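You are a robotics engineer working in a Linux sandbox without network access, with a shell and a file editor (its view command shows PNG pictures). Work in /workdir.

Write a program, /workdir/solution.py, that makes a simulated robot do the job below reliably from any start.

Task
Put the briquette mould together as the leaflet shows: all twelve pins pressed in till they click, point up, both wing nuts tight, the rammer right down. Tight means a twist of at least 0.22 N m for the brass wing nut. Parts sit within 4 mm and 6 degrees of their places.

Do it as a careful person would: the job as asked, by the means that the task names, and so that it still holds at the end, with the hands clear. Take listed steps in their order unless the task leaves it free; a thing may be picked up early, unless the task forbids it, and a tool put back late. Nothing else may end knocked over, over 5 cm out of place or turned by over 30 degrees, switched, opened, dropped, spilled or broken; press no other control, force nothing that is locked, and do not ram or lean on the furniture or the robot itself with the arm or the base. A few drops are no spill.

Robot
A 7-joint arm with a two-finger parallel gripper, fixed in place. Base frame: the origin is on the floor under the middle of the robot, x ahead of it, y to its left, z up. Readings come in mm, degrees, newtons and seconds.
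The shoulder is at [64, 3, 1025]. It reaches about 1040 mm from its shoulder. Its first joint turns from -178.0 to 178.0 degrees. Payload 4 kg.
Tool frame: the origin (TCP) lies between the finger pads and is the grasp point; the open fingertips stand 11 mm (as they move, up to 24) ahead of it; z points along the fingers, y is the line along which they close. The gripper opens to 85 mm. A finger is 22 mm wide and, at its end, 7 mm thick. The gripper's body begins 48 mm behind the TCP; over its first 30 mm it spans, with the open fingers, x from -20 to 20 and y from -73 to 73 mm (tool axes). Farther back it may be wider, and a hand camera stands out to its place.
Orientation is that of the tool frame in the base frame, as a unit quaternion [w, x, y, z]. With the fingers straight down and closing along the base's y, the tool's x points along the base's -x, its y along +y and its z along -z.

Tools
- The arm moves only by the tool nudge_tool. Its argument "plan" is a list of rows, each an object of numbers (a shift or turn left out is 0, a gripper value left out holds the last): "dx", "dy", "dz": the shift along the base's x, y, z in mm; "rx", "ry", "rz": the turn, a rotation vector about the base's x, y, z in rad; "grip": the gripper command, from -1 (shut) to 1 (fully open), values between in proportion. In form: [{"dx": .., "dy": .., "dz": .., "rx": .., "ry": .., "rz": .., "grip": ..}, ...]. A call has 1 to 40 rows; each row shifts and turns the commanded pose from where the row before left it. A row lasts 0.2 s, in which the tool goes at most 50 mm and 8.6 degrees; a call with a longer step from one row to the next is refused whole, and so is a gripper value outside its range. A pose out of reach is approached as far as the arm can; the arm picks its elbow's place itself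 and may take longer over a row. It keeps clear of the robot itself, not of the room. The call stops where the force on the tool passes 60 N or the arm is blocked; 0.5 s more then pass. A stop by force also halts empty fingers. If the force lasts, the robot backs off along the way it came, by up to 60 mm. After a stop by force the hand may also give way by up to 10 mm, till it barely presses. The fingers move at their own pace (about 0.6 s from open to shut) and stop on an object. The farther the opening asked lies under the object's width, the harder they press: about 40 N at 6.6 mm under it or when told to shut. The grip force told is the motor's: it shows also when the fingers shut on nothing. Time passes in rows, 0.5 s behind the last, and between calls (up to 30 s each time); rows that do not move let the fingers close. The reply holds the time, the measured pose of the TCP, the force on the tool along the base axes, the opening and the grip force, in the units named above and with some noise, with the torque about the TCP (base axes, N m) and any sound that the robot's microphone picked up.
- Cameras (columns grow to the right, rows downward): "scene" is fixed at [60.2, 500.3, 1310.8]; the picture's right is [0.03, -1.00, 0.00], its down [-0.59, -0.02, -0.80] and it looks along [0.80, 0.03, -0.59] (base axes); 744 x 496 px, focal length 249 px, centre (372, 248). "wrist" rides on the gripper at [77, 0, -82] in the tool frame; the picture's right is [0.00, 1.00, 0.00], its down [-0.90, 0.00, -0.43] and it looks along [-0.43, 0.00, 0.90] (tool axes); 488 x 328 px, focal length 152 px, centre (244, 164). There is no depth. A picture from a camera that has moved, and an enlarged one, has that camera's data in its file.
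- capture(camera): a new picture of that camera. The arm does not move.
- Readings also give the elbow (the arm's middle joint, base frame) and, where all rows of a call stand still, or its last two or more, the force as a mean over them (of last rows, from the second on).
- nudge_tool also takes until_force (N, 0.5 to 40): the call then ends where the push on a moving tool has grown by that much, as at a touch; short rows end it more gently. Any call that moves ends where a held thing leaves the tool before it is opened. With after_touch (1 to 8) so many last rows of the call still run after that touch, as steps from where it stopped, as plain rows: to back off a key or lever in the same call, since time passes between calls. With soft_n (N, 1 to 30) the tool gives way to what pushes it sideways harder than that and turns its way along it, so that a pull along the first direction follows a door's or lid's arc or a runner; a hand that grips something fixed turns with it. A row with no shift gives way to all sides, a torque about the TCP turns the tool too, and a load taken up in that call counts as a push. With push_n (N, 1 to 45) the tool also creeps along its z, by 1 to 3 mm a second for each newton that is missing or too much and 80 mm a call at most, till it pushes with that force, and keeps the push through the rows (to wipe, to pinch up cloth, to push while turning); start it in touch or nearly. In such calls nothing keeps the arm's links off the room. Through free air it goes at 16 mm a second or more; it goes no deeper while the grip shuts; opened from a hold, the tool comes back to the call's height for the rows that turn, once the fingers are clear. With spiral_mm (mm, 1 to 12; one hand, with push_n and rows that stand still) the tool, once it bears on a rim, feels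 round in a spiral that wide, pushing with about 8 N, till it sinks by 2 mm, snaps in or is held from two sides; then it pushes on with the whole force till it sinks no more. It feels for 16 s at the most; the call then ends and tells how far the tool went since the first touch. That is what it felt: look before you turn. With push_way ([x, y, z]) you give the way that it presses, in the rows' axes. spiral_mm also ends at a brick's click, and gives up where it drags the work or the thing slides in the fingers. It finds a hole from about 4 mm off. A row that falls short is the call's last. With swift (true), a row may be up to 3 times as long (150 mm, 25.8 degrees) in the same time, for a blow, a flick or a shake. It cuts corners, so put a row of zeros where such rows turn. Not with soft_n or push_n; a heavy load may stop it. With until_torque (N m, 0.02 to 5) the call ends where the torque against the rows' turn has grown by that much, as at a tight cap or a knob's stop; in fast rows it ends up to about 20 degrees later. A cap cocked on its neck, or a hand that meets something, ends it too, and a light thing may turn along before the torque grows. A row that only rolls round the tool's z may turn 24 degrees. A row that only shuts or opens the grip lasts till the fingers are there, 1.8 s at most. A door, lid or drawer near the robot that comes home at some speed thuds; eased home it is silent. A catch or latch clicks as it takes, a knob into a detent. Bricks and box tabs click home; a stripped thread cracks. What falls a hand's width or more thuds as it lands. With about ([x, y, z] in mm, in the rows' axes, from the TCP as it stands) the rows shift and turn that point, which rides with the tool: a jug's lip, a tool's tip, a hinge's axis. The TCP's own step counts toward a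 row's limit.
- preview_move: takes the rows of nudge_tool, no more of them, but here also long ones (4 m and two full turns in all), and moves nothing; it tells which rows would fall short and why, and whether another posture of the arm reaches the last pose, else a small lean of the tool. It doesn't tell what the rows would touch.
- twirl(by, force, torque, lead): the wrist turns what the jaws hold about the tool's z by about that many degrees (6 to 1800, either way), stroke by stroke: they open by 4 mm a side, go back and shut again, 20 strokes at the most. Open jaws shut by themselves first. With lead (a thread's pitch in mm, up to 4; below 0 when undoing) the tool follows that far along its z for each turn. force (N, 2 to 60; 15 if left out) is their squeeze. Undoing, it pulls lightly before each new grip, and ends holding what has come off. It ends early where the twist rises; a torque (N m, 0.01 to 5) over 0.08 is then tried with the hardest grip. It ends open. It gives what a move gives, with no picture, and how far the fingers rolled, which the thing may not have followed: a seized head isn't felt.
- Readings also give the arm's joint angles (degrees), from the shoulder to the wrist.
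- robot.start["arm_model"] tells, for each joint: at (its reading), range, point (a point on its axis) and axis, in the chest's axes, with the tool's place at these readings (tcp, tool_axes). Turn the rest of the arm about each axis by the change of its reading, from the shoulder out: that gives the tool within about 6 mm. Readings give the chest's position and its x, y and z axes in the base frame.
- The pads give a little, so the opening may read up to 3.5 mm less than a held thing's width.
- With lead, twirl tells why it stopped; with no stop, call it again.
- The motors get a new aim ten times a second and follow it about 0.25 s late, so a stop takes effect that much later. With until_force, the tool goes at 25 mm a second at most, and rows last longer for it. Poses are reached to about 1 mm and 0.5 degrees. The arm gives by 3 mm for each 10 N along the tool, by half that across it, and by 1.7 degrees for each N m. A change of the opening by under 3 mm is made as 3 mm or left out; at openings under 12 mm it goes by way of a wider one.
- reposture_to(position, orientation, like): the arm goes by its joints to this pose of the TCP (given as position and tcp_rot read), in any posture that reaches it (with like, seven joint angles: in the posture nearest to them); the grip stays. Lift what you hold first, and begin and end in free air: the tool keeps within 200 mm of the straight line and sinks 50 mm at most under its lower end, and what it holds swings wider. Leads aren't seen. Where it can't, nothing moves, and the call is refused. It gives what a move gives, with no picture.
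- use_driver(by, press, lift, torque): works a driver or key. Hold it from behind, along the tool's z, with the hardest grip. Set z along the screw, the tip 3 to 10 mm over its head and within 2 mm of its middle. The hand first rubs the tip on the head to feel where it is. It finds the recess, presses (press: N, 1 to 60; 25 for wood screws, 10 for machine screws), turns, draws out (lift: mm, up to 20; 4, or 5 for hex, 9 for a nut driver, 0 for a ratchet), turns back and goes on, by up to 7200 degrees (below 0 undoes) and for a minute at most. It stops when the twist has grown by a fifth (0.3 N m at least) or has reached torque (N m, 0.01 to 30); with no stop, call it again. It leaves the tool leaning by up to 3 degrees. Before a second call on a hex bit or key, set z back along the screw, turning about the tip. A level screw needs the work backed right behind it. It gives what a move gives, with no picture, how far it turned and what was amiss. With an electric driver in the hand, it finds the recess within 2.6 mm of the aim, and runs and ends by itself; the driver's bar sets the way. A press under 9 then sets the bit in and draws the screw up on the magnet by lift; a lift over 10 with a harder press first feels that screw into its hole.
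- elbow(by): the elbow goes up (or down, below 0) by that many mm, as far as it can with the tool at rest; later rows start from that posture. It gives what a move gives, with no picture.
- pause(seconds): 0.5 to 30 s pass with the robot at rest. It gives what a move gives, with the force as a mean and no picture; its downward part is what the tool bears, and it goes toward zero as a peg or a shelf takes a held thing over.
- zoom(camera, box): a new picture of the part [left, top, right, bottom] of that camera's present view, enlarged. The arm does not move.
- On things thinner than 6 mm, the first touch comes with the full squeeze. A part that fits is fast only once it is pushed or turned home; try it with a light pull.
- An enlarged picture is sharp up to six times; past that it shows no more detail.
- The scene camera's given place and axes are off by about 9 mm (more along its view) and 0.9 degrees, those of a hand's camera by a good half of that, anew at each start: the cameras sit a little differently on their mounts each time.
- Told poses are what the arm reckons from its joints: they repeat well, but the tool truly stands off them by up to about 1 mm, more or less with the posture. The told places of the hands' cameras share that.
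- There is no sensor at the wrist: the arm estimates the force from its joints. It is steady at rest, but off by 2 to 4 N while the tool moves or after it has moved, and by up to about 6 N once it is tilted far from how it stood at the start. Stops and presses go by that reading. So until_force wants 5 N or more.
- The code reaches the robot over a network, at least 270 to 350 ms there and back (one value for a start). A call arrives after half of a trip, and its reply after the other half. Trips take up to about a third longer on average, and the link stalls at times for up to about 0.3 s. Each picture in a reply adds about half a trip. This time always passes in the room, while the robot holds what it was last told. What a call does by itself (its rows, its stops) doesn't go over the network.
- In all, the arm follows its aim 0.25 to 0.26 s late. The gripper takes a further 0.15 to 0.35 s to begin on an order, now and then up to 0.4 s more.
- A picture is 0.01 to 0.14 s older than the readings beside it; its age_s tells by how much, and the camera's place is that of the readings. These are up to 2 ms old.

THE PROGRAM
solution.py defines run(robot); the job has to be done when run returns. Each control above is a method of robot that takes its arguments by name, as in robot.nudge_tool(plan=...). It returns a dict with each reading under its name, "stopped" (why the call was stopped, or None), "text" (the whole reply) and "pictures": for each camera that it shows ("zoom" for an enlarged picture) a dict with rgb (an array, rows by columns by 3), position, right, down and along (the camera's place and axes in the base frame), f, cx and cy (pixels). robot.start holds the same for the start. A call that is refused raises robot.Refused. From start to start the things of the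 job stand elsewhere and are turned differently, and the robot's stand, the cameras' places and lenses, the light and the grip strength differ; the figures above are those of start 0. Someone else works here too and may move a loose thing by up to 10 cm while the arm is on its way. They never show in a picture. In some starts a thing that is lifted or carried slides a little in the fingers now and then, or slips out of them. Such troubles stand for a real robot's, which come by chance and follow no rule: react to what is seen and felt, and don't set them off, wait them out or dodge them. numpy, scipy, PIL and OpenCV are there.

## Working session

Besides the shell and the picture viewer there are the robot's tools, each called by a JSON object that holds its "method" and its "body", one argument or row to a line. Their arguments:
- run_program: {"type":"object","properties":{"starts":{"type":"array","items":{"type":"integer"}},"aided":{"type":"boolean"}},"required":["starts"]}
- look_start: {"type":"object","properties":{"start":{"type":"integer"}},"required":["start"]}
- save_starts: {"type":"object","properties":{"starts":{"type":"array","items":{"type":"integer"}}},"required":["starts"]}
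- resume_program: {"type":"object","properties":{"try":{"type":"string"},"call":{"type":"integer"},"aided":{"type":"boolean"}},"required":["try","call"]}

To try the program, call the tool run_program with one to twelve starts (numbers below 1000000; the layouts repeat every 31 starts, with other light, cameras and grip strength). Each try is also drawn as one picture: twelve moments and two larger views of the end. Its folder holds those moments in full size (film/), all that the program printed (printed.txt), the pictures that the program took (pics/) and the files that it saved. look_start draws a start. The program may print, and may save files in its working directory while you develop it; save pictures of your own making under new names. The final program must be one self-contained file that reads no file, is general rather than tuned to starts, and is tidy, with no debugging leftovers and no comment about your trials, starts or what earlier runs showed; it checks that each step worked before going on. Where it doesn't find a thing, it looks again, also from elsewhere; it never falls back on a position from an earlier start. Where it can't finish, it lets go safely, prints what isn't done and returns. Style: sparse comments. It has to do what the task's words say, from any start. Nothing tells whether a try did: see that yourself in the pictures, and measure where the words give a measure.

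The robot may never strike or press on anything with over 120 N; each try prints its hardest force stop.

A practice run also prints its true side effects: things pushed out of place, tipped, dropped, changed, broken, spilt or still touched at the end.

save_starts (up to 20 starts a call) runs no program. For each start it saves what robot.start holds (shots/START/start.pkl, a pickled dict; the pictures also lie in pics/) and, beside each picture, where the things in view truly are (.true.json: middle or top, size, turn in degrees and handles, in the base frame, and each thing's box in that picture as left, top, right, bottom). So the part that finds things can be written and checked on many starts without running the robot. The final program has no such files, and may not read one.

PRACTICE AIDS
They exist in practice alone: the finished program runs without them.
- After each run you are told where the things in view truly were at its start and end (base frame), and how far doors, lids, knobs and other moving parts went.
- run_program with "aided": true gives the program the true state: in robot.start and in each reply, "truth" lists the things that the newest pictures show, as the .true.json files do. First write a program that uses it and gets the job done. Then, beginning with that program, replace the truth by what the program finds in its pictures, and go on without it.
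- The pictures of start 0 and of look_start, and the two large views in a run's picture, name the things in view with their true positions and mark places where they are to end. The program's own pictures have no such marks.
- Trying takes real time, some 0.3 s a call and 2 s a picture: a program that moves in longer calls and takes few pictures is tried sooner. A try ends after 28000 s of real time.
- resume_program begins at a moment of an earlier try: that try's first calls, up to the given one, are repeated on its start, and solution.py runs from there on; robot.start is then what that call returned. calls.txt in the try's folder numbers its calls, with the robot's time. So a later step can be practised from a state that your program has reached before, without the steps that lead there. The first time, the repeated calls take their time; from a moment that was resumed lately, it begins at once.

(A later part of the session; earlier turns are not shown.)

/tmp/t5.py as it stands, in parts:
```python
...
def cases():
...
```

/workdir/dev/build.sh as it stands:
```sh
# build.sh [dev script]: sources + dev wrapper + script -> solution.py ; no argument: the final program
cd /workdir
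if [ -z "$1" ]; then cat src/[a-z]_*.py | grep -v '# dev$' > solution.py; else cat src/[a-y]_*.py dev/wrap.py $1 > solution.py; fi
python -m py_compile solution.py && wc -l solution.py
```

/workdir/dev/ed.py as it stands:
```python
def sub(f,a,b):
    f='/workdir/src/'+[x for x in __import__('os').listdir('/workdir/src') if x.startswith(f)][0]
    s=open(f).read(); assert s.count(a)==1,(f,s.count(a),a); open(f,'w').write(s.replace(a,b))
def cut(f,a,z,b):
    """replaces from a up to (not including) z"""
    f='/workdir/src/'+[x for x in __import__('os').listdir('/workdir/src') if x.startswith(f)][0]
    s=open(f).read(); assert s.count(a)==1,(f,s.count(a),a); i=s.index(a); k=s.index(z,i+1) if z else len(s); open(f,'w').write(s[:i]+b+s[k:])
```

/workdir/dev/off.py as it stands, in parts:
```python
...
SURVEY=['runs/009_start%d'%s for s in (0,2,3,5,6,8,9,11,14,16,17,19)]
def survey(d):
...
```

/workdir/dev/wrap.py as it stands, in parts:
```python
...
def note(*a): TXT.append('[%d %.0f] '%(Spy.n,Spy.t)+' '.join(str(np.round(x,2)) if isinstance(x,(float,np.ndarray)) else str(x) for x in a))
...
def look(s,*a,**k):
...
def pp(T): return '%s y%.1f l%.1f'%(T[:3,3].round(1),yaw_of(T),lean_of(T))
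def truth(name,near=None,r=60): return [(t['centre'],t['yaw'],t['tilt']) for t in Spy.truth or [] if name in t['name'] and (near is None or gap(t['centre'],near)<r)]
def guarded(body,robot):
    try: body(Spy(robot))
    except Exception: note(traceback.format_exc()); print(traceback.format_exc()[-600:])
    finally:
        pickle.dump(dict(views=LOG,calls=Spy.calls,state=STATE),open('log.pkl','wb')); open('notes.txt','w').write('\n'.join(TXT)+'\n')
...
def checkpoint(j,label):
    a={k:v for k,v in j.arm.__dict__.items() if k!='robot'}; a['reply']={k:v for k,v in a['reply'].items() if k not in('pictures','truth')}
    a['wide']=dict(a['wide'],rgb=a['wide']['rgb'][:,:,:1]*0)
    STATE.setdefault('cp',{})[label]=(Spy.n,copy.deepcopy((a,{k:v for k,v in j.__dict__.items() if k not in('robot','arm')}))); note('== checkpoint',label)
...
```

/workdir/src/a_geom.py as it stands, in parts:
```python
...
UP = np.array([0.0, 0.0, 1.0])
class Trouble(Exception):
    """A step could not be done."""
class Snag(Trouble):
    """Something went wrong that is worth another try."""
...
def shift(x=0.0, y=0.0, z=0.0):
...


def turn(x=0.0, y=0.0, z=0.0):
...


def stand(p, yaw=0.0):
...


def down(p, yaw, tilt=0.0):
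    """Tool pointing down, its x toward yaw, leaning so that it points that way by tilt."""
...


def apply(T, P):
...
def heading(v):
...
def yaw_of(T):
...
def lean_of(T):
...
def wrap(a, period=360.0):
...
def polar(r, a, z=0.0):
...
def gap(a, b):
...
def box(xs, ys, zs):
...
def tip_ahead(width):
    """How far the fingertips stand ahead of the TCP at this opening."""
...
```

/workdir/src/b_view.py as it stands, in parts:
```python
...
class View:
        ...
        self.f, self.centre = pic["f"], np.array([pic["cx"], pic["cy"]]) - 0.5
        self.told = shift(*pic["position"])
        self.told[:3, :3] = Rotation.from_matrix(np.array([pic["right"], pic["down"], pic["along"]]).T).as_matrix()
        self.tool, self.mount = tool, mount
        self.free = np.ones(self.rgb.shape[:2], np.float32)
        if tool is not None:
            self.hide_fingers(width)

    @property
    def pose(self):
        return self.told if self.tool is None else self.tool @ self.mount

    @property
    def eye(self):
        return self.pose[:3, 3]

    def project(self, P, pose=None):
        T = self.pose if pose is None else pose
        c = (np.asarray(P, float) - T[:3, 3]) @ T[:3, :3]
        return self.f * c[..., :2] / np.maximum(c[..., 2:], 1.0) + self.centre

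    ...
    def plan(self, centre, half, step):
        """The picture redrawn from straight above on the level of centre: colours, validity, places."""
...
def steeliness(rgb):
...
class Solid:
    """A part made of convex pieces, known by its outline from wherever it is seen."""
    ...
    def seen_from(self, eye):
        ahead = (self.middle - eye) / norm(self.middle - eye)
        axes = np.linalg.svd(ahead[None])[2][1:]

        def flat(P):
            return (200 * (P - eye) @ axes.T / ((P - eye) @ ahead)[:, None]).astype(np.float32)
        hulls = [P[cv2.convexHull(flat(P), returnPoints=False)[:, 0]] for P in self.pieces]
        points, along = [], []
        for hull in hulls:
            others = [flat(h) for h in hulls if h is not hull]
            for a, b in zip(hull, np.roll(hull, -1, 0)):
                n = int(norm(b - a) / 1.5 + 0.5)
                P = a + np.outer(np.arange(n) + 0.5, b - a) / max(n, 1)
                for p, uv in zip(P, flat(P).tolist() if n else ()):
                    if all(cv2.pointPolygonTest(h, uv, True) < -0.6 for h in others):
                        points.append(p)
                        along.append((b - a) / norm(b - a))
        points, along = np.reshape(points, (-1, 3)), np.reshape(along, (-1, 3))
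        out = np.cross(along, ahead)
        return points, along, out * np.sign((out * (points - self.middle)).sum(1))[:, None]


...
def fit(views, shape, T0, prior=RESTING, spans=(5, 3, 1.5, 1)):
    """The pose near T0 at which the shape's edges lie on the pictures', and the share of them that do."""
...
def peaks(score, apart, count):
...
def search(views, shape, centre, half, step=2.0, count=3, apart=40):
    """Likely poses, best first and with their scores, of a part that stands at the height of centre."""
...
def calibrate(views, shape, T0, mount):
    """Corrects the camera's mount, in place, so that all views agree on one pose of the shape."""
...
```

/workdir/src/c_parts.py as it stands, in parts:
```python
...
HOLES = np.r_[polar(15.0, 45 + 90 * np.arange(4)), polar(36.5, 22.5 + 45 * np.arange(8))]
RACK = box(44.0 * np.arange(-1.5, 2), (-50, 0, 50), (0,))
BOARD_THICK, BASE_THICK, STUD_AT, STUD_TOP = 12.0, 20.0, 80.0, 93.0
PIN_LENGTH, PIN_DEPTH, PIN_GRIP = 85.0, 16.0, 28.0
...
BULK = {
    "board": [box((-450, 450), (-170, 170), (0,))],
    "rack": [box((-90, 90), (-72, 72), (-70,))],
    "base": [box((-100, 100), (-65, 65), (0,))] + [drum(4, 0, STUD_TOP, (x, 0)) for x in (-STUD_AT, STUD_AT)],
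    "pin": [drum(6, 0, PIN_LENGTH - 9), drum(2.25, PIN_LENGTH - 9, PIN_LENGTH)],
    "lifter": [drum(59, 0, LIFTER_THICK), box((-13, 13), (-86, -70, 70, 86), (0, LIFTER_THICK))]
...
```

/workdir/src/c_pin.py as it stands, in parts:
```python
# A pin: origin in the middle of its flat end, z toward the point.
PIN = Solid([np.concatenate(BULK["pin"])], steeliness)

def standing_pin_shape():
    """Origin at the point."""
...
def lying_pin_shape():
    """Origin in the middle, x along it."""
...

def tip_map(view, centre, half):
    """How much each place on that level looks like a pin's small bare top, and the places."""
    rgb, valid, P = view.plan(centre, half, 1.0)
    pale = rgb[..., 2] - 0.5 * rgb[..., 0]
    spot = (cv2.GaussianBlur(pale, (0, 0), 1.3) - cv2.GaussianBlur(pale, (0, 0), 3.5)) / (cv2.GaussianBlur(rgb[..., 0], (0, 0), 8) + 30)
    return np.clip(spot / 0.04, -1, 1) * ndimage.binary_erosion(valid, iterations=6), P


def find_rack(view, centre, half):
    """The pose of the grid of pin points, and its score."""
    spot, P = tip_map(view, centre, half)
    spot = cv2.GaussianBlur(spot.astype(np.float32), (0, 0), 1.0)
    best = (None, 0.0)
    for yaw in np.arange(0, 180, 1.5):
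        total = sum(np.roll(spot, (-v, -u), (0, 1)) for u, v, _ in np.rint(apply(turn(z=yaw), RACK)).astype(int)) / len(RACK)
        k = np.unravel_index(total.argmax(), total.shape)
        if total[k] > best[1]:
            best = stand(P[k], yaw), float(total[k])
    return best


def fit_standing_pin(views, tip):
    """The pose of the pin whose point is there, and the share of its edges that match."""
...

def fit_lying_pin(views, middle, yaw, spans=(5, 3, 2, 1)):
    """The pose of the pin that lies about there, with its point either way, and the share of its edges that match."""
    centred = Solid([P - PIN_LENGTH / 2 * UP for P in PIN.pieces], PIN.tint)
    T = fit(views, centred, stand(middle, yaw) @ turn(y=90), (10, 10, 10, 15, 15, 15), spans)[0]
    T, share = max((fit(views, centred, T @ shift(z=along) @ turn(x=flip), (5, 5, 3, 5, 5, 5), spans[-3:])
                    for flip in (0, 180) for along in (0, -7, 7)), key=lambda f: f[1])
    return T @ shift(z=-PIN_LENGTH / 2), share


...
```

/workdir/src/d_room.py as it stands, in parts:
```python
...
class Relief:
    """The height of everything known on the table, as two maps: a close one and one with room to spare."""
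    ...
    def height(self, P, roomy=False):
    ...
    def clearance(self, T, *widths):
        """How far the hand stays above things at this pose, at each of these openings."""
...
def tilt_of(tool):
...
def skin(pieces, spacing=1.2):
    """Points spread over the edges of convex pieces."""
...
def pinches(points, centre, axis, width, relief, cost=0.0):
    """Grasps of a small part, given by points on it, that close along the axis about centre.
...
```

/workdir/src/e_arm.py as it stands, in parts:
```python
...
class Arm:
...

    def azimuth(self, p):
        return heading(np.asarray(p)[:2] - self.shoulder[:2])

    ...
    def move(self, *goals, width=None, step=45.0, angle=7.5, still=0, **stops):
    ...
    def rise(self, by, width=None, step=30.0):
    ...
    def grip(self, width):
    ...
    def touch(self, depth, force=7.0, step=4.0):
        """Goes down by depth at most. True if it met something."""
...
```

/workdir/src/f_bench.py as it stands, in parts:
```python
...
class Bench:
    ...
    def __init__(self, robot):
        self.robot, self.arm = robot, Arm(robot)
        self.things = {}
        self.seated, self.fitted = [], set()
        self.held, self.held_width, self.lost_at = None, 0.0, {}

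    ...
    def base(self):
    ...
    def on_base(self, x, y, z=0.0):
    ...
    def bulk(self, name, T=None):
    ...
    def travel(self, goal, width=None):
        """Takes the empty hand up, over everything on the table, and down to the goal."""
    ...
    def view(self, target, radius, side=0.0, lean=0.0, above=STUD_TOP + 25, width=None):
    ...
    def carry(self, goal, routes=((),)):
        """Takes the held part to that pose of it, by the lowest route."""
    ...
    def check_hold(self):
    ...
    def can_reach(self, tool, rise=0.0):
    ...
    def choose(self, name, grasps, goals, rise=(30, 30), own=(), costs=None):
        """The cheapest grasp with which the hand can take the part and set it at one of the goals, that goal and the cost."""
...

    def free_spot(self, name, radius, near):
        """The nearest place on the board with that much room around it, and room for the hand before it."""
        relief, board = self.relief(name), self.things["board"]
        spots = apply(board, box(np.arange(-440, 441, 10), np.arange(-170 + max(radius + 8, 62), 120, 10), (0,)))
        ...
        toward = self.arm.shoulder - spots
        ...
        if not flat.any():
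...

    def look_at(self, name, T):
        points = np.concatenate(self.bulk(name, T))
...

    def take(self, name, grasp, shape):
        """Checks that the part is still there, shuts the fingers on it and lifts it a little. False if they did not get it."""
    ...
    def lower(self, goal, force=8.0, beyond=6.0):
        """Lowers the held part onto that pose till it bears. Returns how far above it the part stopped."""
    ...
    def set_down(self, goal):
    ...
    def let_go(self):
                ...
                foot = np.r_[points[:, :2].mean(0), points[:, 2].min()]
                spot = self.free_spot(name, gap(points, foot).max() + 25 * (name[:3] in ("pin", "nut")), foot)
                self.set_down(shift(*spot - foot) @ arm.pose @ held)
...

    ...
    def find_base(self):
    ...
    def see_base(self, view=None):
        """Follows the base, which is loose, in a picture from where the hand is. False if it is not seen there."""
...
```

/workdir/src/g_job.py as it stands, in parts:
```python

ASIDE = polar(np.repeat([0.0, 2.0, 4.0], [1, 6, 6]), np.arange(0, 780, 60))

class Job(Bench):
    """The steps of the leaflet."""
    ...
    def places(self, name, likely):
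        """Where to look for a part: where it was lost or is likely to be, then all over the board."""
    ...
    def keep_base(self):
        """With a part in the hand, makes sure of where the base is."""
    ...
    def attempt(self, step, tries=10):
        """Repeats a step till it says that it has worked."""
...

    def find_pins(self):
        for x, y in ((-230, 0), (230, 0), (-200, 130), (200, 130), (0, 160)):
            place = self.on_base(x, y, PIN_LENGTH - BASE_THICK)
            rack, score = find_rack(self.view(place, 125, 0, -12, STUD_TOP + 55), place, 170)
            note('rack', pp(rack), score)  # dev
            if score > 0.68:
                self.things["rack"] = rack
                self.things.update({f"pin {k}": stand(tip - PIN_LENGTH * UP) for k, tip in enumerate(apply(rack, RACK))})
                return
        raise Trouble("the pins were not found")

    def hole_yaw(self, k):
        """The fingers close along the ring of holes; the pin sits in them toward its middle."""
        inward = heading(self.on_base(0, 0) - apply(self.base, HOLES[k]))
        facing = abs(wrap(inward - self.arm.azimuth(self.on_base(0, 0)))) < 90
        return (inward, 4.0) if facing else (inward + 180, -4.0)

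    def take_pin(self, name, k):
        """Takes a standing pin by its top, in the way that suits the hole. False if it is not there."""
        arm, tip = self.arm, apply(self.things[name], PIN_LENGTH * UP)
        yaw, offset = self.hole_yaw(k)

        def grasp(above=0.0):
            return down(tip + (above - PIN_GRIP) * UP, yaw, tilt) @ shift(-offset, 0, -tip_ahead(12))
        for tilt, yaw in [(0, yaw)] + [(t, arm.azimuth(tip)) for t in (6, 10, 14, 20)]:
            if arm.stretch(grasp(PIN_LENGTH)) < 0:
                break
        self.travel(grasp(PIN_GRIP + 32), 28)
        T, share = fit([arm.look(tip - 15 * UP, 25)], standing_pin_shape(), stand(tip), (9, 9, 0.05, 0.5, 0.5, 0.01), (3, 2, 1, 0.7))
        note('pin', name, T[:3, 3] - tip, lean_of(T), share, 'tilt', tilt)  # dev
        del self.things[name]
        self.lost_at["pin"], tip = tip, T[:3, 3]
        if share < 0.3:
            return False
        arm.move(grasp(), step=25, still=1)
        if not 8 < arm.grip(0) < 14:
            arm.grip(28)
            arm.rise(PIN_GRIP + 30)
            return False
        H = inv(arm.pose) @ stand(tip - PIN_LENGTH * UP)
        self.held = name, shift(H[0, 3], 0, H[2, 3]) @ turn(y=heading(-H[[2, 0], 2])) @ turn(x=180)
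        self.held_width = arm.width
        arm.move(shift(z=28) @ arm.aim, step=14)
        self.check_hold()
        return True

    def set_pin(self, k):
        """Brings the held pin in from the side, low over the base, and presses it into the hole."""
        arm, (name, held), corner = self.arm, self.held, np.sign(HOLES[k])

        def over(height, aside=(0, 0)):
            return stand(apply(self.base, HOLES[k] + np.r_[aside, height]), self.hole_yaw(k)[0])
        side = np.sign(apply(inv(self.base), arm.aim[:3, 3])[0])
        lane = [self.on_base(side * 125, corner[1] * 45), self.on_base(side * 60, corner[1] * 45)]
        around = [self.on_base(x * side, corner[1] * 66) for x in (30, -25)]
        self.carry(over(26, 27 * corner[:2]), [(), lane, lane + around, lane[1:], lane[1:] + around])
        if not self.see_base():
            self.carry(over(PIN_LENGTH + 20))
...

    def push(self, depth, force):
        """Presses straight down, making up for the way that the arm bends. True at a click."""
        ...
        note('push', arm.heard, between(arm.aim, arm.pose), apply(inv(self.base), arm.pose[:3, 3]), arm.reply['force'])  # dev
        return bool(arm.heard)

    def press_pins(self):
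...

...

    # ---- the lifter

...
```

View /tmp/a.png

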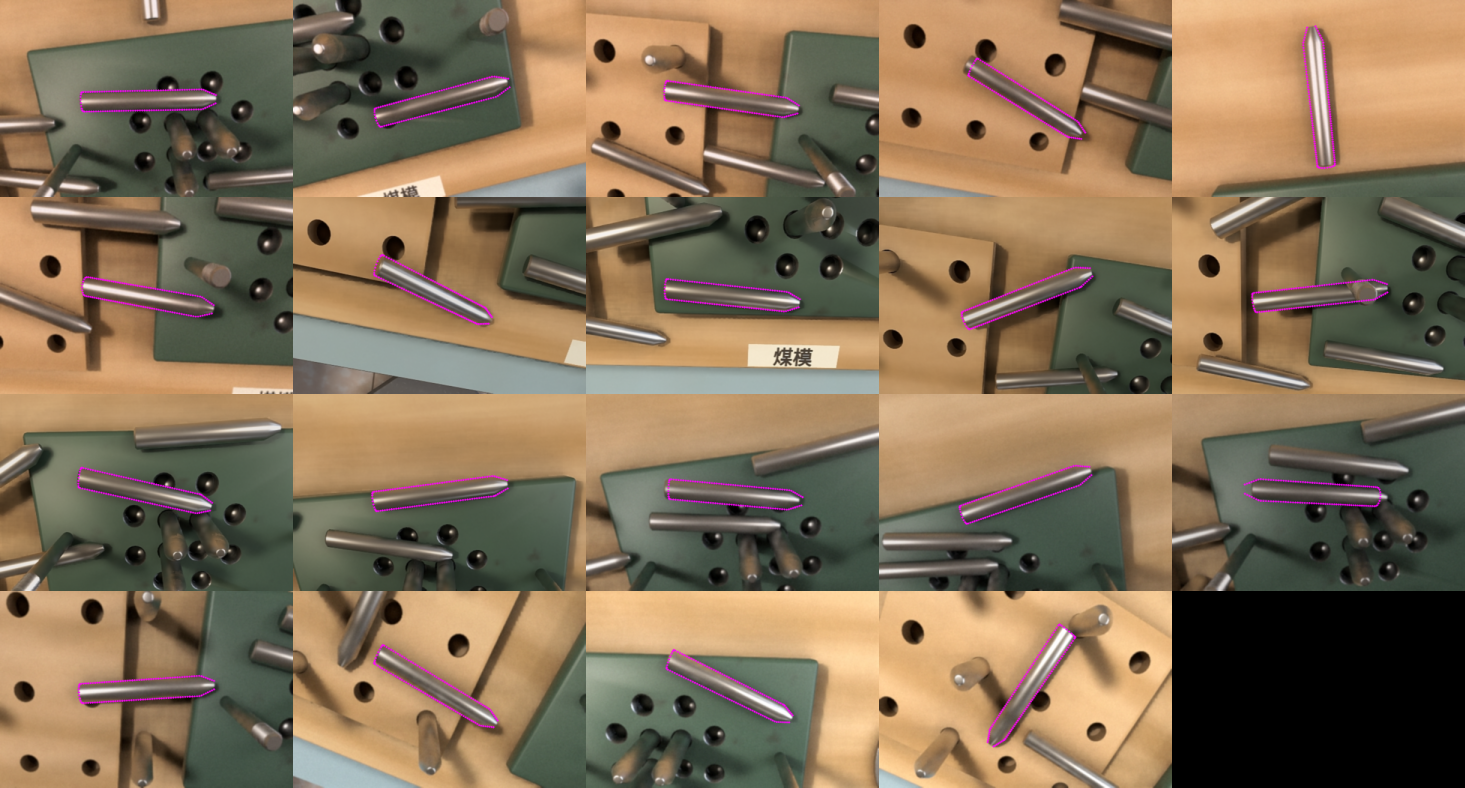

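```bash
cd /workdir && cat > /tmp/t7.py <<'E'
exec(open('/tmp/t5.py').read().split("if __name__")[0])
def tipA(view,centre,half): return tip_map(view,centre,half)
def mk(kind,rad,sc,drop=0):
  def f(view,centre,half):
    rgb,valid,P=view.plan(centre,half,1.0)
    pale=(rgb[...,2]-0.5*rgb[...,0])/(cv2.GaussianBlur(rgb[...,0],(0,0),8)+30) if kind=='p' else steeliness(rgb)
    pale=cv2.GaussianBlur(pale,(0,0),1.0)
    ring=np.sort([np.roll(pale,(v,u),(0,1)) for u,v,_ in np.rint(polar(rad,np.arange(0,360,30))).astype(int)],0)
    return np.clip((pale-ring[-1-drop])/sc,-0.5,1)*ndimage.binary_erosion(valid,iterations=6),P
  return f
C=list(cases())
for name,f in dict(A=tipA,p5=mk('p',5,.08),p7=mk('p',7,.1),p5d=mk('p',5,.1,2),s5=mk('s',5,.05),s7=mk('s',7.5,.07),s7d=mk('s',7.5,.07,2)).items():
  line=[]
  for s,V,R,TP,c in C:
    maps=[[f(v,c+z*UP,135) for v in R] for z in np.arange(78,109,3.)]
    score=np.array([np.mean([m[0] for m in l],0) for l in maps]); tr_=[];fa=[]
    S=[k for k in TP if TP[k]['tilt']<30 and gap(k,c)<130]
    for k in peaks(score,(2*len(maps),9,9),30):
        p=maps[k[0]][0][1][k[1:]]; d=min(norm(p-np.array(q)-42*UP)-0.7*TP[q]['tilt'] for q in S)
        (tr_ if d<6 else fa).append(int(score[k]*100))
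    line.append('%d %s|%s'%(len(S),' '.join(map(str,tr_)),' '.join(map(str,fa[:4]))))
  print(name,'  ;  '.join(line))
E
python /tmp/t7.py
```

```text
A 3 100 100 100 100 100 100 100 100 100 100 100 100 100 100 100 100 100 100 100 100 100 100 100 100 100 100 100|100 100 100  ;  3 |100 100 100 100  ;  5 100 100 100 100 100 100 100 100 100 100 100 100 100 100 100 100 100 100 100|100 100 100 100  ;  5 100 100 100 100 100 100 100 100 100 100|100 100 100 100
p5 3 100 100 100 100 100 100 100 66 66 66 66 66 66 66 66 66 66 66 66 66 66 66 66 66|66 66 66 66  ;  3 100 100 100 100 100 100 100 100 100 100 100 100 66 66 66 66 66 66 66 66 66 66 66 66 66 66 66 66|100 66  ;  5 100 100 100 100 100 100 100 100 100 100 100 100 100 100 100 100 87 66 66 66 66 66 66 66 66 66|66 66 66 66  ;  5 100 100 100 100 100 100 100 100 100 100 100 100 100 100 100 100 66 66 66 66 66 66 66 66 66 66 66|100 100 66
p7 3 100 100 100 100 100 100 100 100 100 66 66 66 66 66 66 66 66 66 66 66 66 66 66 66 66 66 66 66|66 66  ;  3 100 100 100 100 100 100 100 100 100 100 100 100 100 100 100 100 100 100 100 100 66 66 66 66 66 66|100 100 66 66  ;  5 100 100 100 100 100 100 100 100 100 100 100 100 100 100 100 100 100 100 100 100 100 77 66 66 66 66|100 100 66 66  ;  5 100 100 100 100 100 100 100 100 100 100 100 100 100 100 100 100 100 100 100 100 100 100 100 100 100 100 100 100 100 100|
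p5d 3 100 100 100 100 100 100 100 100 100 100 66 66 66 66 66|66 66 66 66  ;  3 100 100 100 100 100 100 100 100 100 100 100 100 100 100 100 100 100 100|100 66 66 66  ;  5 100 100 100 100 100 100 100 100 100 100 100 100 100 100 100 100 100 100 100 100 98|66 66 66 66  ;  5 100 100 100 100 100 100 100 100 100 100 100 100 100 100 100 100 100 100 100 100 100 100 100 98 72|100 100 66 66
s5 3 96 66 66 66 66 66 66 66 66 66 57|36 31 30 25  ;  3 100 63 59|42 36 33 25  ;  5 100 66 66 66 66 66 66 66 59 55|32 31 29 28  ;  5 100 71 66 66 66 66 66 66 66 66 66 66 36|30 29 26 20
s7 3 83 66 46|27 21 14 10  ;  3 88 60 59|27 26 26 20  ;  5 91 62 62 54 48|28 24 22 17  ;  5 98 82 66 66 66 66 61 36|31 13 11 11
s7d 3 87 66 66 66 51|56 48 44 43  ;  3 91 62 60|56 43 39 36  ;  5 93 80 64 63 50|45 42 33 33  ;  5 100 93 66 66 66 66 66 66 66 62 47|42 37 36 35
```

```bash
cd /workdir && python - <<'E'
exec(open('dev/ed.py').read())
cut('c_pin','def tip_map','def find_rack','''def tip_map(view, centre, half):
    """How much each place on that level looks like a pin's small bare top, where the view is free, and the places."""
    rgb, valid, P = view.plan(centre, half, 1.0)
    pale = (rgb[..., 2] - 0.5 * rgb[..., 0]) / (cv2.GaussianBlur(rgb[..., 0], (0, 0), 8) + 30)
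    image = cv2.GaussianBlur(3 * pale + 9 * steeliness(rgb), (0, 0), 1.0)
    around = np.max([np.roll(image, (v, u), (0, 1)) for u, v, _ in np.rint(polar(7.5, np.arange(0, 360, 30))).astype(int)], 0)
    valid = ndimage.binary_erosion(valid, iterations=8)
    return np.tanh(np.maximum(image - around, -0.3)) * valid, valid, P


''')
sub('c_pin','spot, P = tip_map(view, centre, half)','spot, _, P = tip_map(view, centre, half)')
cut('c_pin','def fit_lying_pin','','''def rest_pin(ground, middle, yaw):
    """The pose in which a pin with its middle over that place lies on the ground."""
    s = np.arange(-41, 42, 2.0)
    z = ground.height(middle + np.outer(s, polar(1.0, yaw))) + np.interp(s, (33.5, 42.5), (6, 2.25))
    slope = (z[s > 0] - z[s < 0, None]) / (s[s > 0] - s[s < 0, None])
    level = z[s < 0, None] - slope * s[s < 0, None]
    k = np.unravel_index(level.argmax(), level.shape)
    return stand(np.r_[middle[:2], level[k]], yaw) @ turn(y=90 - np.degrees(np.arctan(slope[k])))


def fit_lying_pin(views, ground, middle, yaw):
    """The pose of the pin that lies about there, with its point either way, and the share of its edges that match."""
    whole = Solid([PIN.pieces[0] - PIN_LENGTH / 2 * UP])
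    core = Solid([whole.pieces[0] * [0.75, 0.75, 1]], steeliness)
    rough = fit(views, core, stand(middle, yaw) @ turn(y=90), (10, 10, 10, 15, 15, 15), (6, 4, 3, 2))[0]
    found = []
    for flip in (0, 180):
        T = fit(views, core, rough @ turn(x=flip), (5, 5, 3, 5, 5, 5), (4, 3, 2))[0]
        for along in (0, -4, 4):
            free = T @ shift(z=along)
            found.append(fit(views, whole, rest_pin(ground, free[:3, 3], heading(T[:, 2])), (3, 3, 0.03, 0.03, 0.03, 3), (3, 1.5, 1, 1)))
            free, share = fit(views, whole, free, (3, 3, 2, 3, 3, 3), (2.5, 1.5, 1, 1))
            found.append((free, share - 0.08))
    T, share = max(found, key=lambda f: f[1])
    return T @ shift(z=-PIN_LENGTH / 2), share


def spot_pins(views, centre, half):
    """Rough poses of the pins that the views show standing or lying about that place on the board."""
    maps = [[tip_map(v, centre + z * UP, half) for v in views] for z in np.arange(79, 108, 3.0)]
    score = np.array([sum(m[0] for m in level) / np.maximum(sum(m[1] * 1.0 for m in level), 2) for level in maps])
    found = [(stand(maps[score[:, v, u].argmax()][0][2][v, u] - PIN_LENGTH * UP), score[:, v, u].max())
             for v, u in peaks(score.max(0), 15, 20) if score[:, v, u].max() > 0.25]
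    lying = [g for z in (6, 16, 26) for g in search(views, lying_pin_shape(), centre + z * UP, half, 1.5, 8, 14) if g[1] > 0.3]
    lying.sort(key=lambda g: -g[1])
    for k, (T, score) in enumerate(lying):
        if all((abs(apply(inv(other), T[:3, 3])[:2]) > (45, 8)).any() for other, _ in lying[:k]):
            found.append((T @ turn(y=90) @ shift(z=-PIN_LENGTH / 2), score))
    return found


''')
sub('c_pin','PIN = Solid([np.concatenate(BULK["pin"])], steeliness)','PIN = Solid([np.concatenate(BULK["pin"])])')
E
cat > /tmp/t8.py <<'E'
exec(open('/tmp/t5.py').read().split("if __name__")[0])
E=[];Q=[]
for s,V,R,TP,c in cases():
    B=stand(c+polar(233.7,-45)+polar(4.8,45)+[0,0,20],-45)
    ground=Relief(c,734.6,[apply(B@shift(0,60,-20),BULK['board'][0]),apply(B@shift(-233.7,-4.8,65),BULK['rack'][0]),apply(B,BULK['base'][0])])
    out=[]
    for T,sc in spot_pins(R,c,135):
        mid=apply(T,[0,0,42.5]); k=min(TP,key=lambda k:norm(mid-k)); st=lean_of(T)<30
        q=fit_standing_pin(R,apply(T,[0,0,85]))[1] if st else 0
        out.append('%s%d%s:%d'%('S' if st else 'L',sc*100,'/%d'%(q*100) if st else '',norm(mid-k)))
    print(s,[sum((TP[k]['tilt']<30)==b and gap(k,c)<130 for k in TP) for b in(1,0)],' '.join(out))
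    C=[v for v in V if v.tag=='close']
    for i in range(0,len(C),3):
        vs=C[i:i+3]; k=min(TP,key=lambda k:norm(vs[1].project(np.array(k))-vs[1].free.shape[::-1]/np.array(2)))
        if TP[k]['tilt']<30: continue
        g=max((g for z in (6,16,26) for g in search(vs, lying_pin_shape(), np.r_[k[:2],746.6+z], 70, 1.5, 3, 14) if gap(g[0][:3,3],k)<14),key=lambda g:g[1])
        t0=time.time();T,q=fit_lying_pin(vs,ground,g[0][:3,3],yaw_of(g[0])); E.append(np.r_[apply(T,[0,0,42.5])-k,lean_of(T)-TP[k]['tilt'],q*10])
print(np.array(E).T.round(1),time.time()-t0)
sc=[]
for d in SURVEY:
    G,B,q=survey(d); v=G['rack'][0]; T,s=find_rack(v,apply(B,[-230,0,65]),170); sc.append('%.2f:%.1f'%(s,gap(T[:3,3],apply(B,[-233.7,-4.8,0]))))
print(*sc)
E
python /tmp/t8.py
```

```text
1 [np.int64(3), np.int64(3)] S87/75:1 S77/74:2 S67/88:1 S67/67:36 S38/41:44 S32/49:17 S28/39:24 L51:6 L48:6 L41:8 L31:123 L30:92
2 [np.int64(3), np.int64(2)] S84/85:3 S80/88:0 S78/91:3 S66/49:45 S53/52:24 S41/37:25 S41/46:48 S36/33:40 S36/49:21 S33/56:45 S33/62:42 S32/32:14 S31/54:40 S31/30:74 L48:1 L39:10 L35:7 L31:68
3 [np.int64(5), np.int64(1)] S88/79:1 S86/78:0 S83/85:0 S71/71:0 S69/65:60 S66/88:0 S30/48:60 S25/49:47 L48:2 L32:107 L31:115
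4 [np.int64(5), np.int64(2)] S90/80:0 S88/89:3 S80/76:0 S74/81:5 S59/75:5 S30/42:68 S27/43:56 S27/62:43 S25/63:55 L61:7 L56:8 L31:69
[[ -0.   -0.9  -0.8  -0.4  -0.8  -0.8  -4.7   0.1   0.1   0.2   0.6   0.1  -0.5  -0.3   0.4   0.    0.   -0.1  -0.5]
 [ -1.2  -0.3  -0.6  -0.6   0.2  -0.6   8.8   0.    0.2   0.   -0.5  -0.1  -0.4  -0.4  -0.6  -0.2  -0.2  -0.5  -0.7]
 [ -0.4   1.3  -0.6  -1.4  -0.4  -1.    3.2  -0.4  -0.3  -0.4  -0.4  -0.4  -0.6  -0.4  -0.4  -0.6  -0.5  -0.4  -1.4]
 [ -0.   -2.4  -1.    0.   -0.   -0.5 -40.7  -0.   -1.3  -0.   -0.    0.    0.3   0.   -0.    0.1  -0.8   0.    0. ]
 [  5.5   6.    7.3   6.    6.5   7.1   7.    9.2   7.8   8.1   6.6   8.4   6.7   6.    6.4   7.6   6.4   6.5   7.3]] 0.38532161712646484
0.50:0.8 0.54:0.2 0.60:0.7 0.47:0.2 0.57:0.3 0.55:0.8 0.57:1.3 0.51:0.8 0.54:0.7 0.51:0.3 0.58:0.8 0.60:0.8
```

```bash
cd /workdir && python - <<'E'
exec(open('dev/ed.py').read())
sub('b_','n = int(norm(b - a) / 1.5 + 0.5)','n = min(int(norm(b - a) / 1.5 + 0.5), 16)')
sub('c_pin','if score[:, v, u].max() > 0.25]','if score[:, v, u].max() > 0.4]')
sub('c_pin','14) if g[1] > 0.3]','14) if g[1] > 0.335]')
sub('c_pin','''def rest_pin(''','''def off_pin(T, p):
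    """How far the place is from the axis of the pin."""
    p = apply(inv(T), p)
    return norm(p - np.clip(p[2], 0, PIN_LENGTH) * UP)


def rest_pin(''')
cut('f_','    def free_spot','    def look_at','''    def free_spot(self, name, radius, near, lane=160):
        """The nearest place on the board, within easy reach, with that much room around it and a lane for the hand before it."""
        relief, board, shoulder = self.relief(name), self.things["board"], self.arm.shoulder
        spots = apply(board, box(np.arange(-440, 441, 10), np.arange(-170 + max(radius + 8, 62), 120, 10), (0,)))
        disc = np.concatenate([polar(r, np.arange(0, 360, 10)) for r in np.arange(radius, 0, -12)])
        flat = abs(relief.height(spots[:, None] + disc) - board[2, 3]).max(1) < 1
        toward = (shoulder - spots) * [1, 1, 0] / gap(spots, shoulder)[:, None]
        before = spots[:, None, None] + np.arange(0, lane + 1, 20)[:, None, None] * toward[:, None, None] + polar(35, np.arange(0, 360, 30))
        flat &= relief.height(before, True).max((1, 2)) < board[2, 3] + 30
        if not flat.any():
            raise Trouble("no free place on the board")
        return min(spots[flat], key=lambda p: gap(p, near) + 10 * max(gap(p, shoulder) - 690, 0))

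''')
sub('f_','''+ 25 * (name[:3] in ("pin", "nut")), foot)''','''+ 25 * (name[:3] in ("pin", "nut")), foot, 0)''')
cut('g_','    def find_pins(self):','    def hole_yaw','''    def find_pins(self):
        for x, y in ((-230, 0), (230, 0), (-200, 130), (200, 130), (0, 160)):
            place = self.on_base(x, y, PIN_LENGTH - BASE_THICK)
            rack, score = find_rack(self.view(place, 125, 0, -12, STUD_TOP + 55), place, 170)
            note('rack', pp(rack), score)  # dev
            if score > 0.33:
                self.things["rack"] = rack
                for tip in apply(rack, RACK):
                    self.add_pin(stand(tip - PIN_LENGTH * UP))
                return
        raise Trouble("the pins were not found")

    def loose_pins(self):
        return [name for name in self.things if name.startswith("pin")]

    def add_pin(self, T):
        self.things[next(f"pin {k}" for k in range(99) if f"pin {k}" not in self.things)] = T

    def is_new_pin(self, T):
        known = [self.things[name] for name in self.loose_pins()]
        known += [self.base @ shift(*HOLES[k] - PIN_DEPTH * UP) for k in self.seated]
        known += [self.base @ shift(x, 0, STUD_TOP - PIN_LENGTH) for x in (-STUD_AT, STUD_AT)]
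        return all(off_pin(K, apply(T, [0, 0, 75 if lean_of(T) < 30 else 42])) > 8 for K in known)

    def measure_pin(self, rough):
        """The pose of the pin that stands or lies about there, or None."""
        standing = lean_of(rough) < 30
        middle = apply(rough, [0, 0, 62 if standing else PIN_LENGTH / 2])
        views = [self.view(middle, 45 if standing else 62, side, lean, 115, 0) for side, lean in ((-60, 22), (0, -8), (60, 22))]
        if standing:
            T, share = fit_standing_pin(views, apply(rough, PIN_LENGTH * UP))
        else:
            ground = Relief(middle, self.level(-BASE_THICK - BOARD_THICK), [self.bulk(name)[0] for name in ("board", "rack", "base")])
            T, share = fit_lying_pin(views, ground, middle, heading(rough[:, 2]))
        note('measure pin', standing, share, T is not None and (apply(T, [0, 0, 42.5]).round(1), round(lean_of(T))), truth('pin', middle, 22))  # dev
        return T if share > (0.55 if standing else 0.45) else None

    def recount_pins(self, everywhere):
        """Looks for pins till all twelve are accounted for."""
        places = self.places("pin", self.base[:3, 3])
        places.insert(1, np.r_[self.things["rack"][:2, 3], places[0][2]])
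        for place in places if everywhere else places[:3]:
            if len(self.loose_pins()) + len(self.seated) >= len(HOLES):
                return
            views = [self.view(place, 135, side, lean, STUD_TOP + 55, 0) for side, lean in ((0, -12), (-45, 8), (45, 8))]
            for rough, score in spot_pins(views, place, 135):
                if self.is_new_pin(rough) and (T := self.measure_pin(rough)) is not None and self.is_new_pin(T):
                    self.add_pin(T)

    def right_pin(self, name):
        """Stands the pin on the board where the hand can take it from above, or else lays it there flat end away."""
        rough = self.things.pop(name)
        self.lost_at["pin"], T = rough[:3, 3], self.measure_pin(rough)
        if T is None:
            return
        self.things[name], relief, points = T, self.relief(), skin(PIN.pieces, 2.0)
        axes = [T[:3, 1]] if lean_of(T) > 30 else polar(1.0, np.arange(0, 180, 20)) @ T[:3, :3].T
        grasps = [g for z in (14, 28, 42, 54, 66) for axis in axes for g in pinches(
            apply(T, points[abs(points[:, 2] - z) < 10]), apply(T, z * UP), axis, 12.0, relief, 0.03 * abs(z - 50))]
        spot = self.free_spot(name, 48, self.on_base(-60, 115), 0)
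        grasp, goal, _ = self.choose(name, grasps, [stand(spot, a) for a in range(0, 360, 15)])
        if grasp is None:
            away = self.arm.azimuth(spot) + 180 + np.array([0, 25, -25, 50, -50])
            grasp, goal, _ = self.choose(name, grasps, [stand(spot + 6 * UP, a) @ turn(y=90) @ shift(z=-PIN_LENGTH / 2) for a in away])
        note('right pin', name, grasp and (round(tilt_of(grasp.tool)), round(grasp.cost, 1), round(lean_of(goal)), apply(inv(self.base), spot).round()))  # dev
        if grasp is None:
            self.put_off[name] = len(self.seated)
        elif self.take(name, grasp, PIN):
            self.set_down(goal)

''')
cut('g_','    def take_pin','    def push(','''    def take_pin(self, name, k):
        """Takes a standing pin by its top, in the way that suits the hole. False if the pin is not yet in the hand."""
        arm, relief, known = self.arm, self.relief(name), self.things[name]
        top = known @ stand(PIN_LENGTH * UP, -yaw_of(known))
        yaw, offset = self.hole_yaw(k)

        def grasp(above=0.0):
            return top @ down([0, 0, above - PIN_GRIP], yaw, tilt) @ shift(-offset, 0, -tip_ahead(12))
        ways = [(0, yaw + a) for a in (0, 30, -30, 60, -60, 90, -90)] + [(t, arm.azimuth(top[:3, 3])) for t in (6, 10, 14)]
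        for tilt, yaw in ways if lean_of(known) < 30 else ():
            if self.can_reach(grasp(), 80) and relief.clearance(grasp(), 12, 26) > 0.5:
                break
        else:
            self.right_pin(name)
            return False
        self.travel(grasp(PIN_GRIP + 32), 26)
        view = arm.look(apply(top, -15 * UP), 25)
        top, share = fit([view], standing_pin_shape(), top, (9, 9, 0.05, 0.5, 0.5, 0.01), (3, 2, 1, 0.7))
        note('pin', name, top[:3, 3] - apply(known, 85 * UP), lean_of(top), share, 'tilt', tilt)  # dev
        self.lost_at["pin"] = self.things.pop(name)[:3, 3]
        if share < 0.45:
            return False
        arm.move(grasp(), step=25, still=1)
        if not 8 < arm.grip(0) < 14:
            arm.grip(26)
            arm.rise(PIN_GRIP + 30)
            return False
        H = inv(arm.pose) @ top @ shift(z=-PIN_LENGTH)
        self.held = name, shift(H[0, 3], 0, H[2, 3]) @ turn(y=heading(-H[[2, 0], 2])) @ turn(x=180)
        self.held_width = arm.width
        arm.move(shift(*28 * top[:3, 2]) @ arm.aim, step=14)
        self.check_hold()
        return True

    def set_pin(self, k):
        """Brings the held pin in from the side, low over the base, and presses it into the hole."""
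        arm, corner = self.arm, np.sign(HOLES[k])

        def over(height, aside=(0, 0)):
            return stand(apply(self.base, HOLES[k] + np.r_[aside[:2], height]), self.hole_yaw(k)[0])
        side = np.sign(apply(inv(self.base), arm.aim[:3, 3])[0])
        lane = [self.on_base(side * 125, corner[1] * 45), self.on_base(side * 60, corner[1] * 45)]
        around = [self.on_base(x * side, corner[1] * 66) for x in (30, -25)]
        self.carry(over(26, 27 * corner), [(), lane, lane + around, lane[1:], lane[1:] + around])
        if not self.see_base():
            self.carry(over(PIN_LENGTH + 20))
            self.keep_base()
            self.carry(over(26, 27 * corner))
        rim = PIN_DEPTH
        for aside in ASIDE:
            left = self.lower(over(-PIN_DEPTH, aside), 12, 10)
            note('in', k, left, arm.heard, arm.reply['force'])  # dev
            clicked, rim, z = arm.clicked, max(rim, left), arm.pose[2, 3]
            if clicked or left < rim - 4:
                clicked |= self.push(22, 13)
                self.check_hold()
                if clicked or left + arm.pose[2, 3] - z < rim - 8:
                    break
            arm.move(shift(z=16) @ arm.aim, step=10, still=1)
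        else:
            raise Snag("a pin did not find its hole")
        arm.grip(16.5)
        self.held = None
        arm.rise(PIN_GRIP + 30)
        if clicked:
            self.seated.append(k)
        return clicked or self.press_home(k)

    def press_home(self, k):
        """Presses on the point of the pin that stands in the hole."""
        arm, hole = self.arm, apply(self.base, HOLES[k])
        self.travel(down(hole + (PIN_LENGTH + 32) * UP, self.hole_yaw(k)[0]), 0)
        arm.touch(30, 6)
        clicked = arm.clicked | self.push(34, 26)
        top = arm.pose[2, 3] - tip_ahead(0) - self.level(PIN_LENGTH - PIN_DEPTH)
        arm.rise(45)
        note('home', k, clicked, top)  # dev
        if clicked or abs(top) < 1.5:
            self.seated.append(k)
        else:
            self.lost_at["pin"] = hole
        return k in self.seated

''')
cut('g_','''        return bool(arm.heard)
''','    # ---- the lifter','''        return arm.clicked

    def fit_pin(self, k):
        self.recount_pins(everywhere=False)
        for name in self.loose_pins():
            for free in set(range(len(HOLES))) - set(self.seated):
                T = self.things.get(name)
                if T is not None and lean_of(T) < 8 and gap(T[:3, 3], apply(self.base, HOLES[free])) < 4 and T[2, 3] < self.level(-3):
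                    del self.things[name]
                    self.press_home(free)
        if k in self.seated:
            return True
        if not self.next_pin():
            self.recount_pins(everywhere=True)
        if not self.next_pin():
            raise Trouble("a pin is missing or out of the fingers' reach")
        return self.take_pin(self.next_pin(), k) and self.set_pin(k)

    def next_pin(self):
        """Pins that are in the way on the base come first, then those that stand, then those that lie."""
        def rank(name):
            T = self.things[name]
            x, y, _ = apply(inv(self.base) @ T, PIN_LENGTH / 2 * UP)
            in_rack = min(gap(apply(self.things["rack"], RACK), T[:3, 3])) < 4
            group = 0 if abs(x) < 110 and abs(y) < 75 else 3 if lean_of(T) > 30 else 2 if in_rack else 1
            return group, gap(T[:3, 3], self.arm.shoulder) + gap(T[:3, 3], self.base[:3, 3])
        return min((name for name in self.loose_pins() if self.put_off.get(name) != len(self.seated)), key=rank, default=None)

    def press_pins(self):
        self.find_pins()
        for k in [0, 1, 2, 3] + sorted(range(4, 12), key=lambda k: -gap(apply(self.base, HOLES[k]), self.arm.shoulder)):
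            self.attempt(lambda: self.fit_pin(k), 16)

''')
sub('f_','self.held, self.held_width, self.lost_at = None, 0.0, {}','self.held, self.held_width, self.lost_at, self.put_off = None, 0.0, {}, {}')
sub('e_','''    def azimuth(self, p):''','''    @property
    def clicked(self):
        return "snap" in self.heard or "click" in self.heard

    def azimuth(self, p):''')
sub('g_','ASIDE = polar(np.repeat([0.0, 2.0, 4.0], [1, 6, 6]), np.arange(0, 780, 60))','ASIDE = polar(np.repeat([0.0, 2.0, 0.0, 4.0], [1, 6, 1, 6]), np.arange(0, 840, 60))')
sub('g_','self.things[name], relief, points = T, self.relief(), skin','relief, self.things[name], points = self.relief(), T, skin')
s=open('dev/wrap.py').read().replace("if k!='robot'};","if k not in('robot','run')};").replace('print(traceback.format_exc()[-600:])','print(traceback.format_exc()[-250:])'); open('dev/wrap.py','w').write(s)
E
python /tmp/t8.py | tail -6 | head -5
cat > dev/d2.py <<'E'
def sabotage(j,p,seed,kinds=('pin',)):
    """drops held things now and then"""
    arm=j.arm; rng=np.random.default_rng(seed); run0=arm.run
    def run(poses,width=None,**kw):
        if j.held and j.held[0].split()[0] in kinds and not kw and width is None and len(poses)>6 and rng.random()<p:
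            m=int(rng.uniform(0,1)*(len(poses)-3))
            if m: run0(poses[:m])
            run0(poses[m:m+3],j.held_width+10); arm.grip(0); note('SABOTAGE',m,len(poses)); arm.reply['stopped']='left the tool'; return True
        return run0(poses,width,**kw)
    arm.run=run
def body(robot):
    j=Job(robot); arm=j.arm; j.find_base(); j.calibrate(); j.survey(); checkpoint(j,'survey')
    sabotage(j,0.3,int(abs(j.base[0,3])))
    j.press_pins(); checkpoint(j,'pins')
def run(robot): guarded(body,robot)
E
sh dev/build.sh dev/d2.py
```

```text
[[ 0.1  0.2 -0.7 -0.4 -0.8  0.8 -0.   0.1  0.1  0.2  0.6  0.1 -0.4 -0.3  0.4  0.   0.1 -0.2 -0.5]
 [-1.2 -0.8 -0.6 -0.6  0.2 -2.9  0.2  0.   0.2  0.  -0.5 -0.1 -0.5 -0.5 -0.6 -0.2 -0.2 -0.5 -0.7]
 [-0.4 -0.4 -0.5 -1.4 -0.4  1.1 -0.8 -0.4 -0.5 -0.4 -0.4 -0.4 -0.4 -0.4 -0.4 -0.6 -0.6 -0.4 -1.4]
 [-0.   0.  -1.1  0.  -0.  -9.5  0.  -0.  -1.1 -0.  -0.   0.   0.3  0.  -0.   0.1 -0.8  0.   0. ]
 [ 5.1  5.5  6.9  5.6  6.4  6.   6.8  8.5  7.2  7.8  6.   8.   5.9  6.2  5.9  6.6  6.7  5.5  7.2]] 0.27599430084228516
1848 solution.py
```

{"method": "run_program", "body": {
  "starts": [0,6,9],
  "aided": true
}}

```text
start 0: the program ran to its end; ended at 388 s after 191 calls; force stops 0; side effects: none; picture: runs/021_start0/film.png
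truly, at the start (base frame, mm): briquette lifter middle [725.0, 237.0, 767.0], turned -45.0 degrees; mould barrel middle [924.0, 195.0, 784.0], turned -51.0 degrees; coal rammer middle [517.0, 704.0, 805.0], turned -73.0 degrees; core pin middle [322.0, 562.0, 789.0], turned -45.0 degrees; core pin middle [353.0, 531.0, 789.0], turned -45.0 degrees; core pin middle [384.0, 500.0, 789.0], turned -45.0 degrees; core pin middle [415.0, 469.0, 789.0], turned -45.0 degrees; core pin middle [357.0, 598.0, 789.0], turned -45.0 degrees; core pin middle [388.0, 567.0, 789.0], turned -45.0 degrees; core pin middle [419.0, 535.0, 789.0], turned -45.0 degrees; core pin middle [450.0, 504.0, 789.0], turned -45.0 degrees; core pin middle [392.0, 633.0, 789.0], turned -45.0 degrees; core pin middle [423.0, 602.0, 789.0], turned -45.0 degrees; core pin middle [454.0, 571.0, 789.0], turned -45.0 degrees; core pin middle [486.0, 540.0, 789.0], turned -45.0 degrees; brass wing nut middle [751.0, 35.0, 746.0], turned 120.0 degrees
truly, at the end (base frame, mm): briquette lifter middle [725.0, 237.0, 767.0], turned -45.0 degrees; mould barrel middle [924.0, 195.0, 784.0], turned -51.0 degrees; coal rammer middle [517.0, 704.0, 805.0], turned -73.0 degrees; core pin middle [459.0, 438.0, 789.0], turned -49.0 degrees; core pin middle [586.0, 423.0, 794.0], turned -44.0 degrees; core pin middle [558.0, 389.0, 794.0], turned -45.0 degrees; core pin middle [588.0, 389.0, 794.0], turned -44.0 degrees; core pin middle [357.0, 598.0, 789.0], turned -45.0 degrees; core pin middle [606.0, 376.0, 794.0], turned -41.0 degrees; core pin middle [573.0, 374.0, 793.0], turned -45.0 degrees; core pin middle [573.0, 404.0, 793.0], turned -45.0 degrees; core pin middle [392.0, 633.0, 789.0], turned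 -45.0 degrees; core pin middle [423.0, 602.0, 789.0], turned -45.0 degrees; core pin middle [559.0, 423.0, 794.0], turned -76.0 degrees; core pin middle [606.0, 403.0, 793.0], turned -47.0 degrees; brass wing nut middle [751.0, 35.0, 746.0], turned 120.0 degrees
           ~~~~~~~~~~~~^^
Refused: row 1 steps farther than a row can; nothing moved

start 6: the program ran to its end; ended at 925 s after 471 calls; force stops 0; side effects: none; picture: runs/021_start6/film.png
truly, at the start (base frame, mm): briquette lifter middle [548.0, 204.0, 767.0], turned -138.0 degrees; mould barrel middle [791.0, 230.0, 784.0], turned -146.0 degrees; coal rammer middle [389.0, 659.0, 805.0], turned -9.0 degrees; core pin middle [180.0, 562.0, 789.0], turned -45.0 degrees; core pin middle [211.0, 531.0, 789.0], turned -45.0 degrees; core pin middle [243.0, 500.0, 789.0], turned -45.0 degrees; core pin middle [274.0, 469.0, 789.0], turned -45.0 degrees; core pin middle [216.0, 598.0, 789.0], turned -45.0 degrees; core pin middle [247.0, 566.0, 789.0], turned -45.0 degrees; core pin middle [278.0, 535.0, 789.0], turned -45.0 degrees; core pin middle [309.0, 504.0, 789.0], turned -45.0 degrees; core pin middle [251.0, 633.0, 789.0], turned -45.0 degrees; core pin middle [282.0, 602.0, 789.0], turned -45.0 degrees; core pin middle [313.0, 571.0, 789.0], turned -45.0 degrees; core pin middle [344.0, 540.0, 789.0], turned -45.0 degrees; brass wing nut middle [626.0, 83.0, 755.0], turned -157.0 degrees
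truly, at the end (base frame, mm): briquette lifter middle [548.0, 204.0, 767.0], turned -138.0 degrees; mould barrel middle [791.0, 230.0, 784.0], turned -146.0 degrees; coal rammer middle [389.0, 659.0, 805.0], turned -9.0 degrees; core pin middle [418.0, 422.0, 794.0], turned -60.0 degrees; core pin middle [475.0, 518.0, 753.0], turned -88.0 degrees; core pin middle [397.0, 403.0, 794.0], turned -111.0 degrees; core pin middle [446.0, 389.0, 794.0], turned 75.0 degrees; core pin middle [216.0, 598.0, 789.0], turned -45.0 degrees; core pin middle [465.0, 403.0, 793.0], turned -47.0 degrees; core pin middle [431.0, 374.0, 794.0], turned -45.0 degrees; core pin middle [431.0, 404.0, 793.0], turned -45.0 degrees; core pin middle [251.0, 633.0, 789.0], turned -45.0 degrees; core pin middle [465.0, 375.0, 794.0], turned -43.0 degrees; core pin middle [445.0, 422.0, 794.0], turned -43.0 degrees; core pin middle [416.0, 389.0, 794.0], turned -45.0 degrees; brass wing nut middle [623.0, 82.0, 755.0], turned -157.0 degrees
solution.py", line 1525, in press_pins
    self.attempt(lambda: self.fit_pin(k), 16)
    ~~~~~~~~~~~~^^^^^^^^^^^^^^^^^^^^^^^^^^^^^
  File "solution.py", line 1326, in attempt
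    raise Trouble(why)
<run_path>.Trouble: the hand was stopped on its way

start 9: the program ran to its end; ended at 577 s after 265 calls; force stops 0; side effects: none; picture: runs/021_start9/film.png
truly, at the start (base frame, mm): briquette lifter middle [654.0, 237.0, 767.0], turned -45.0 degrees; mould barrel middle [848.0, 248.0, 784.0], turned -45.0 degrees; coal rammer middle [449.0, 685.0, 805.0], turned -121.0 degrees; core pin middle [251.0, 562.0, 789.0], turned -45.0 degrees; core pin middle [282.0, 531.0, 789.0], turned -45.0 degrees; core pin middle [313.0, 500.0, 789.0], turned -45.0 degrees; core pin middle [344.0, 469.0, 789.0], turned -45.0 degrees; core pin middle [286.0, 598.0, 789.0], turned -45.0 degrees; core pin middle [317.0, 567.0, 789.0], turned -45.0 degrees; core pin middle [348.0, 535.0, 789.0], turned -45.0 degrees; core pin middle [380.0, 504.0, 789.0], turned -45.0 degrees; core pin middle [321.0, 633.0, 789.0], turned -45.0 degrees; core pin middle [353.0, 602.0, 789.0], turned -45.0 degrees; core pin middle [384.0, 571.0, 789.0], turned -45.0 degrees; core pin middle [415.0, 540.0, 789.0], turned -45.0 degrees; brass wing nut middle [665.0, 31.0, 743.0], turned 98.0 degrees
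truly, at the end (base frame, mm): briquette lifter middle [654.0, 237.0, 767.0], turned -45.0 degrees; mould barrel middle [848.0, 248.0, 784.0], turned -45.0 degrees; coal rammer middle [449.0, 685.0, 805.0], turned -121.0 degrees; core pin middle [488.0, 422.0, 794.0], turned -47.0 degrees; core pin middle [516.0, 423.0, 793.0], turned -43.0 degrees; core pin middle [487.0, 389.0, 793.0], turned -45.0 degrees; core pin middle [517.0, 389.0, 794.0], turned -44.0 degrees; core pin middle [468.0, 403.0, 793.0], turned -44.0 degrees; core pin middle [536.0, 375.0, 793.0], turned -43.0 degrees; core pin middle [536.0, 403.0, 794.0], turned -48.0 degrees; core pin middle [502.0, 404.0, 794.0], turned -46.0 degrees; core pin middle [488.0, 355.0, 793.0], turned 8.0 degrees; core pin middle [516.0, 355.0, 794.0], turned -47.0 degrees; core pin middle [552.0, 507.0, 753.0], turned -75.0 degrees; core pin middle [502.0, 374.0, 793.0], turned -45.0 degrees; brass wing nut middle [665.0, 31.0, 743.0], turned 98.0 degrees
pt(lambda: self.fit_pin(k), 16)
                         ~~~~~~~~~~~~^^^
  File "solution.py", line 1509, in fit_pin
    raise Trouble("a pin is missing or out of the fingers' reach")
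<run_path>.Trouble: a pin is missing or out of the fingers' reach
```

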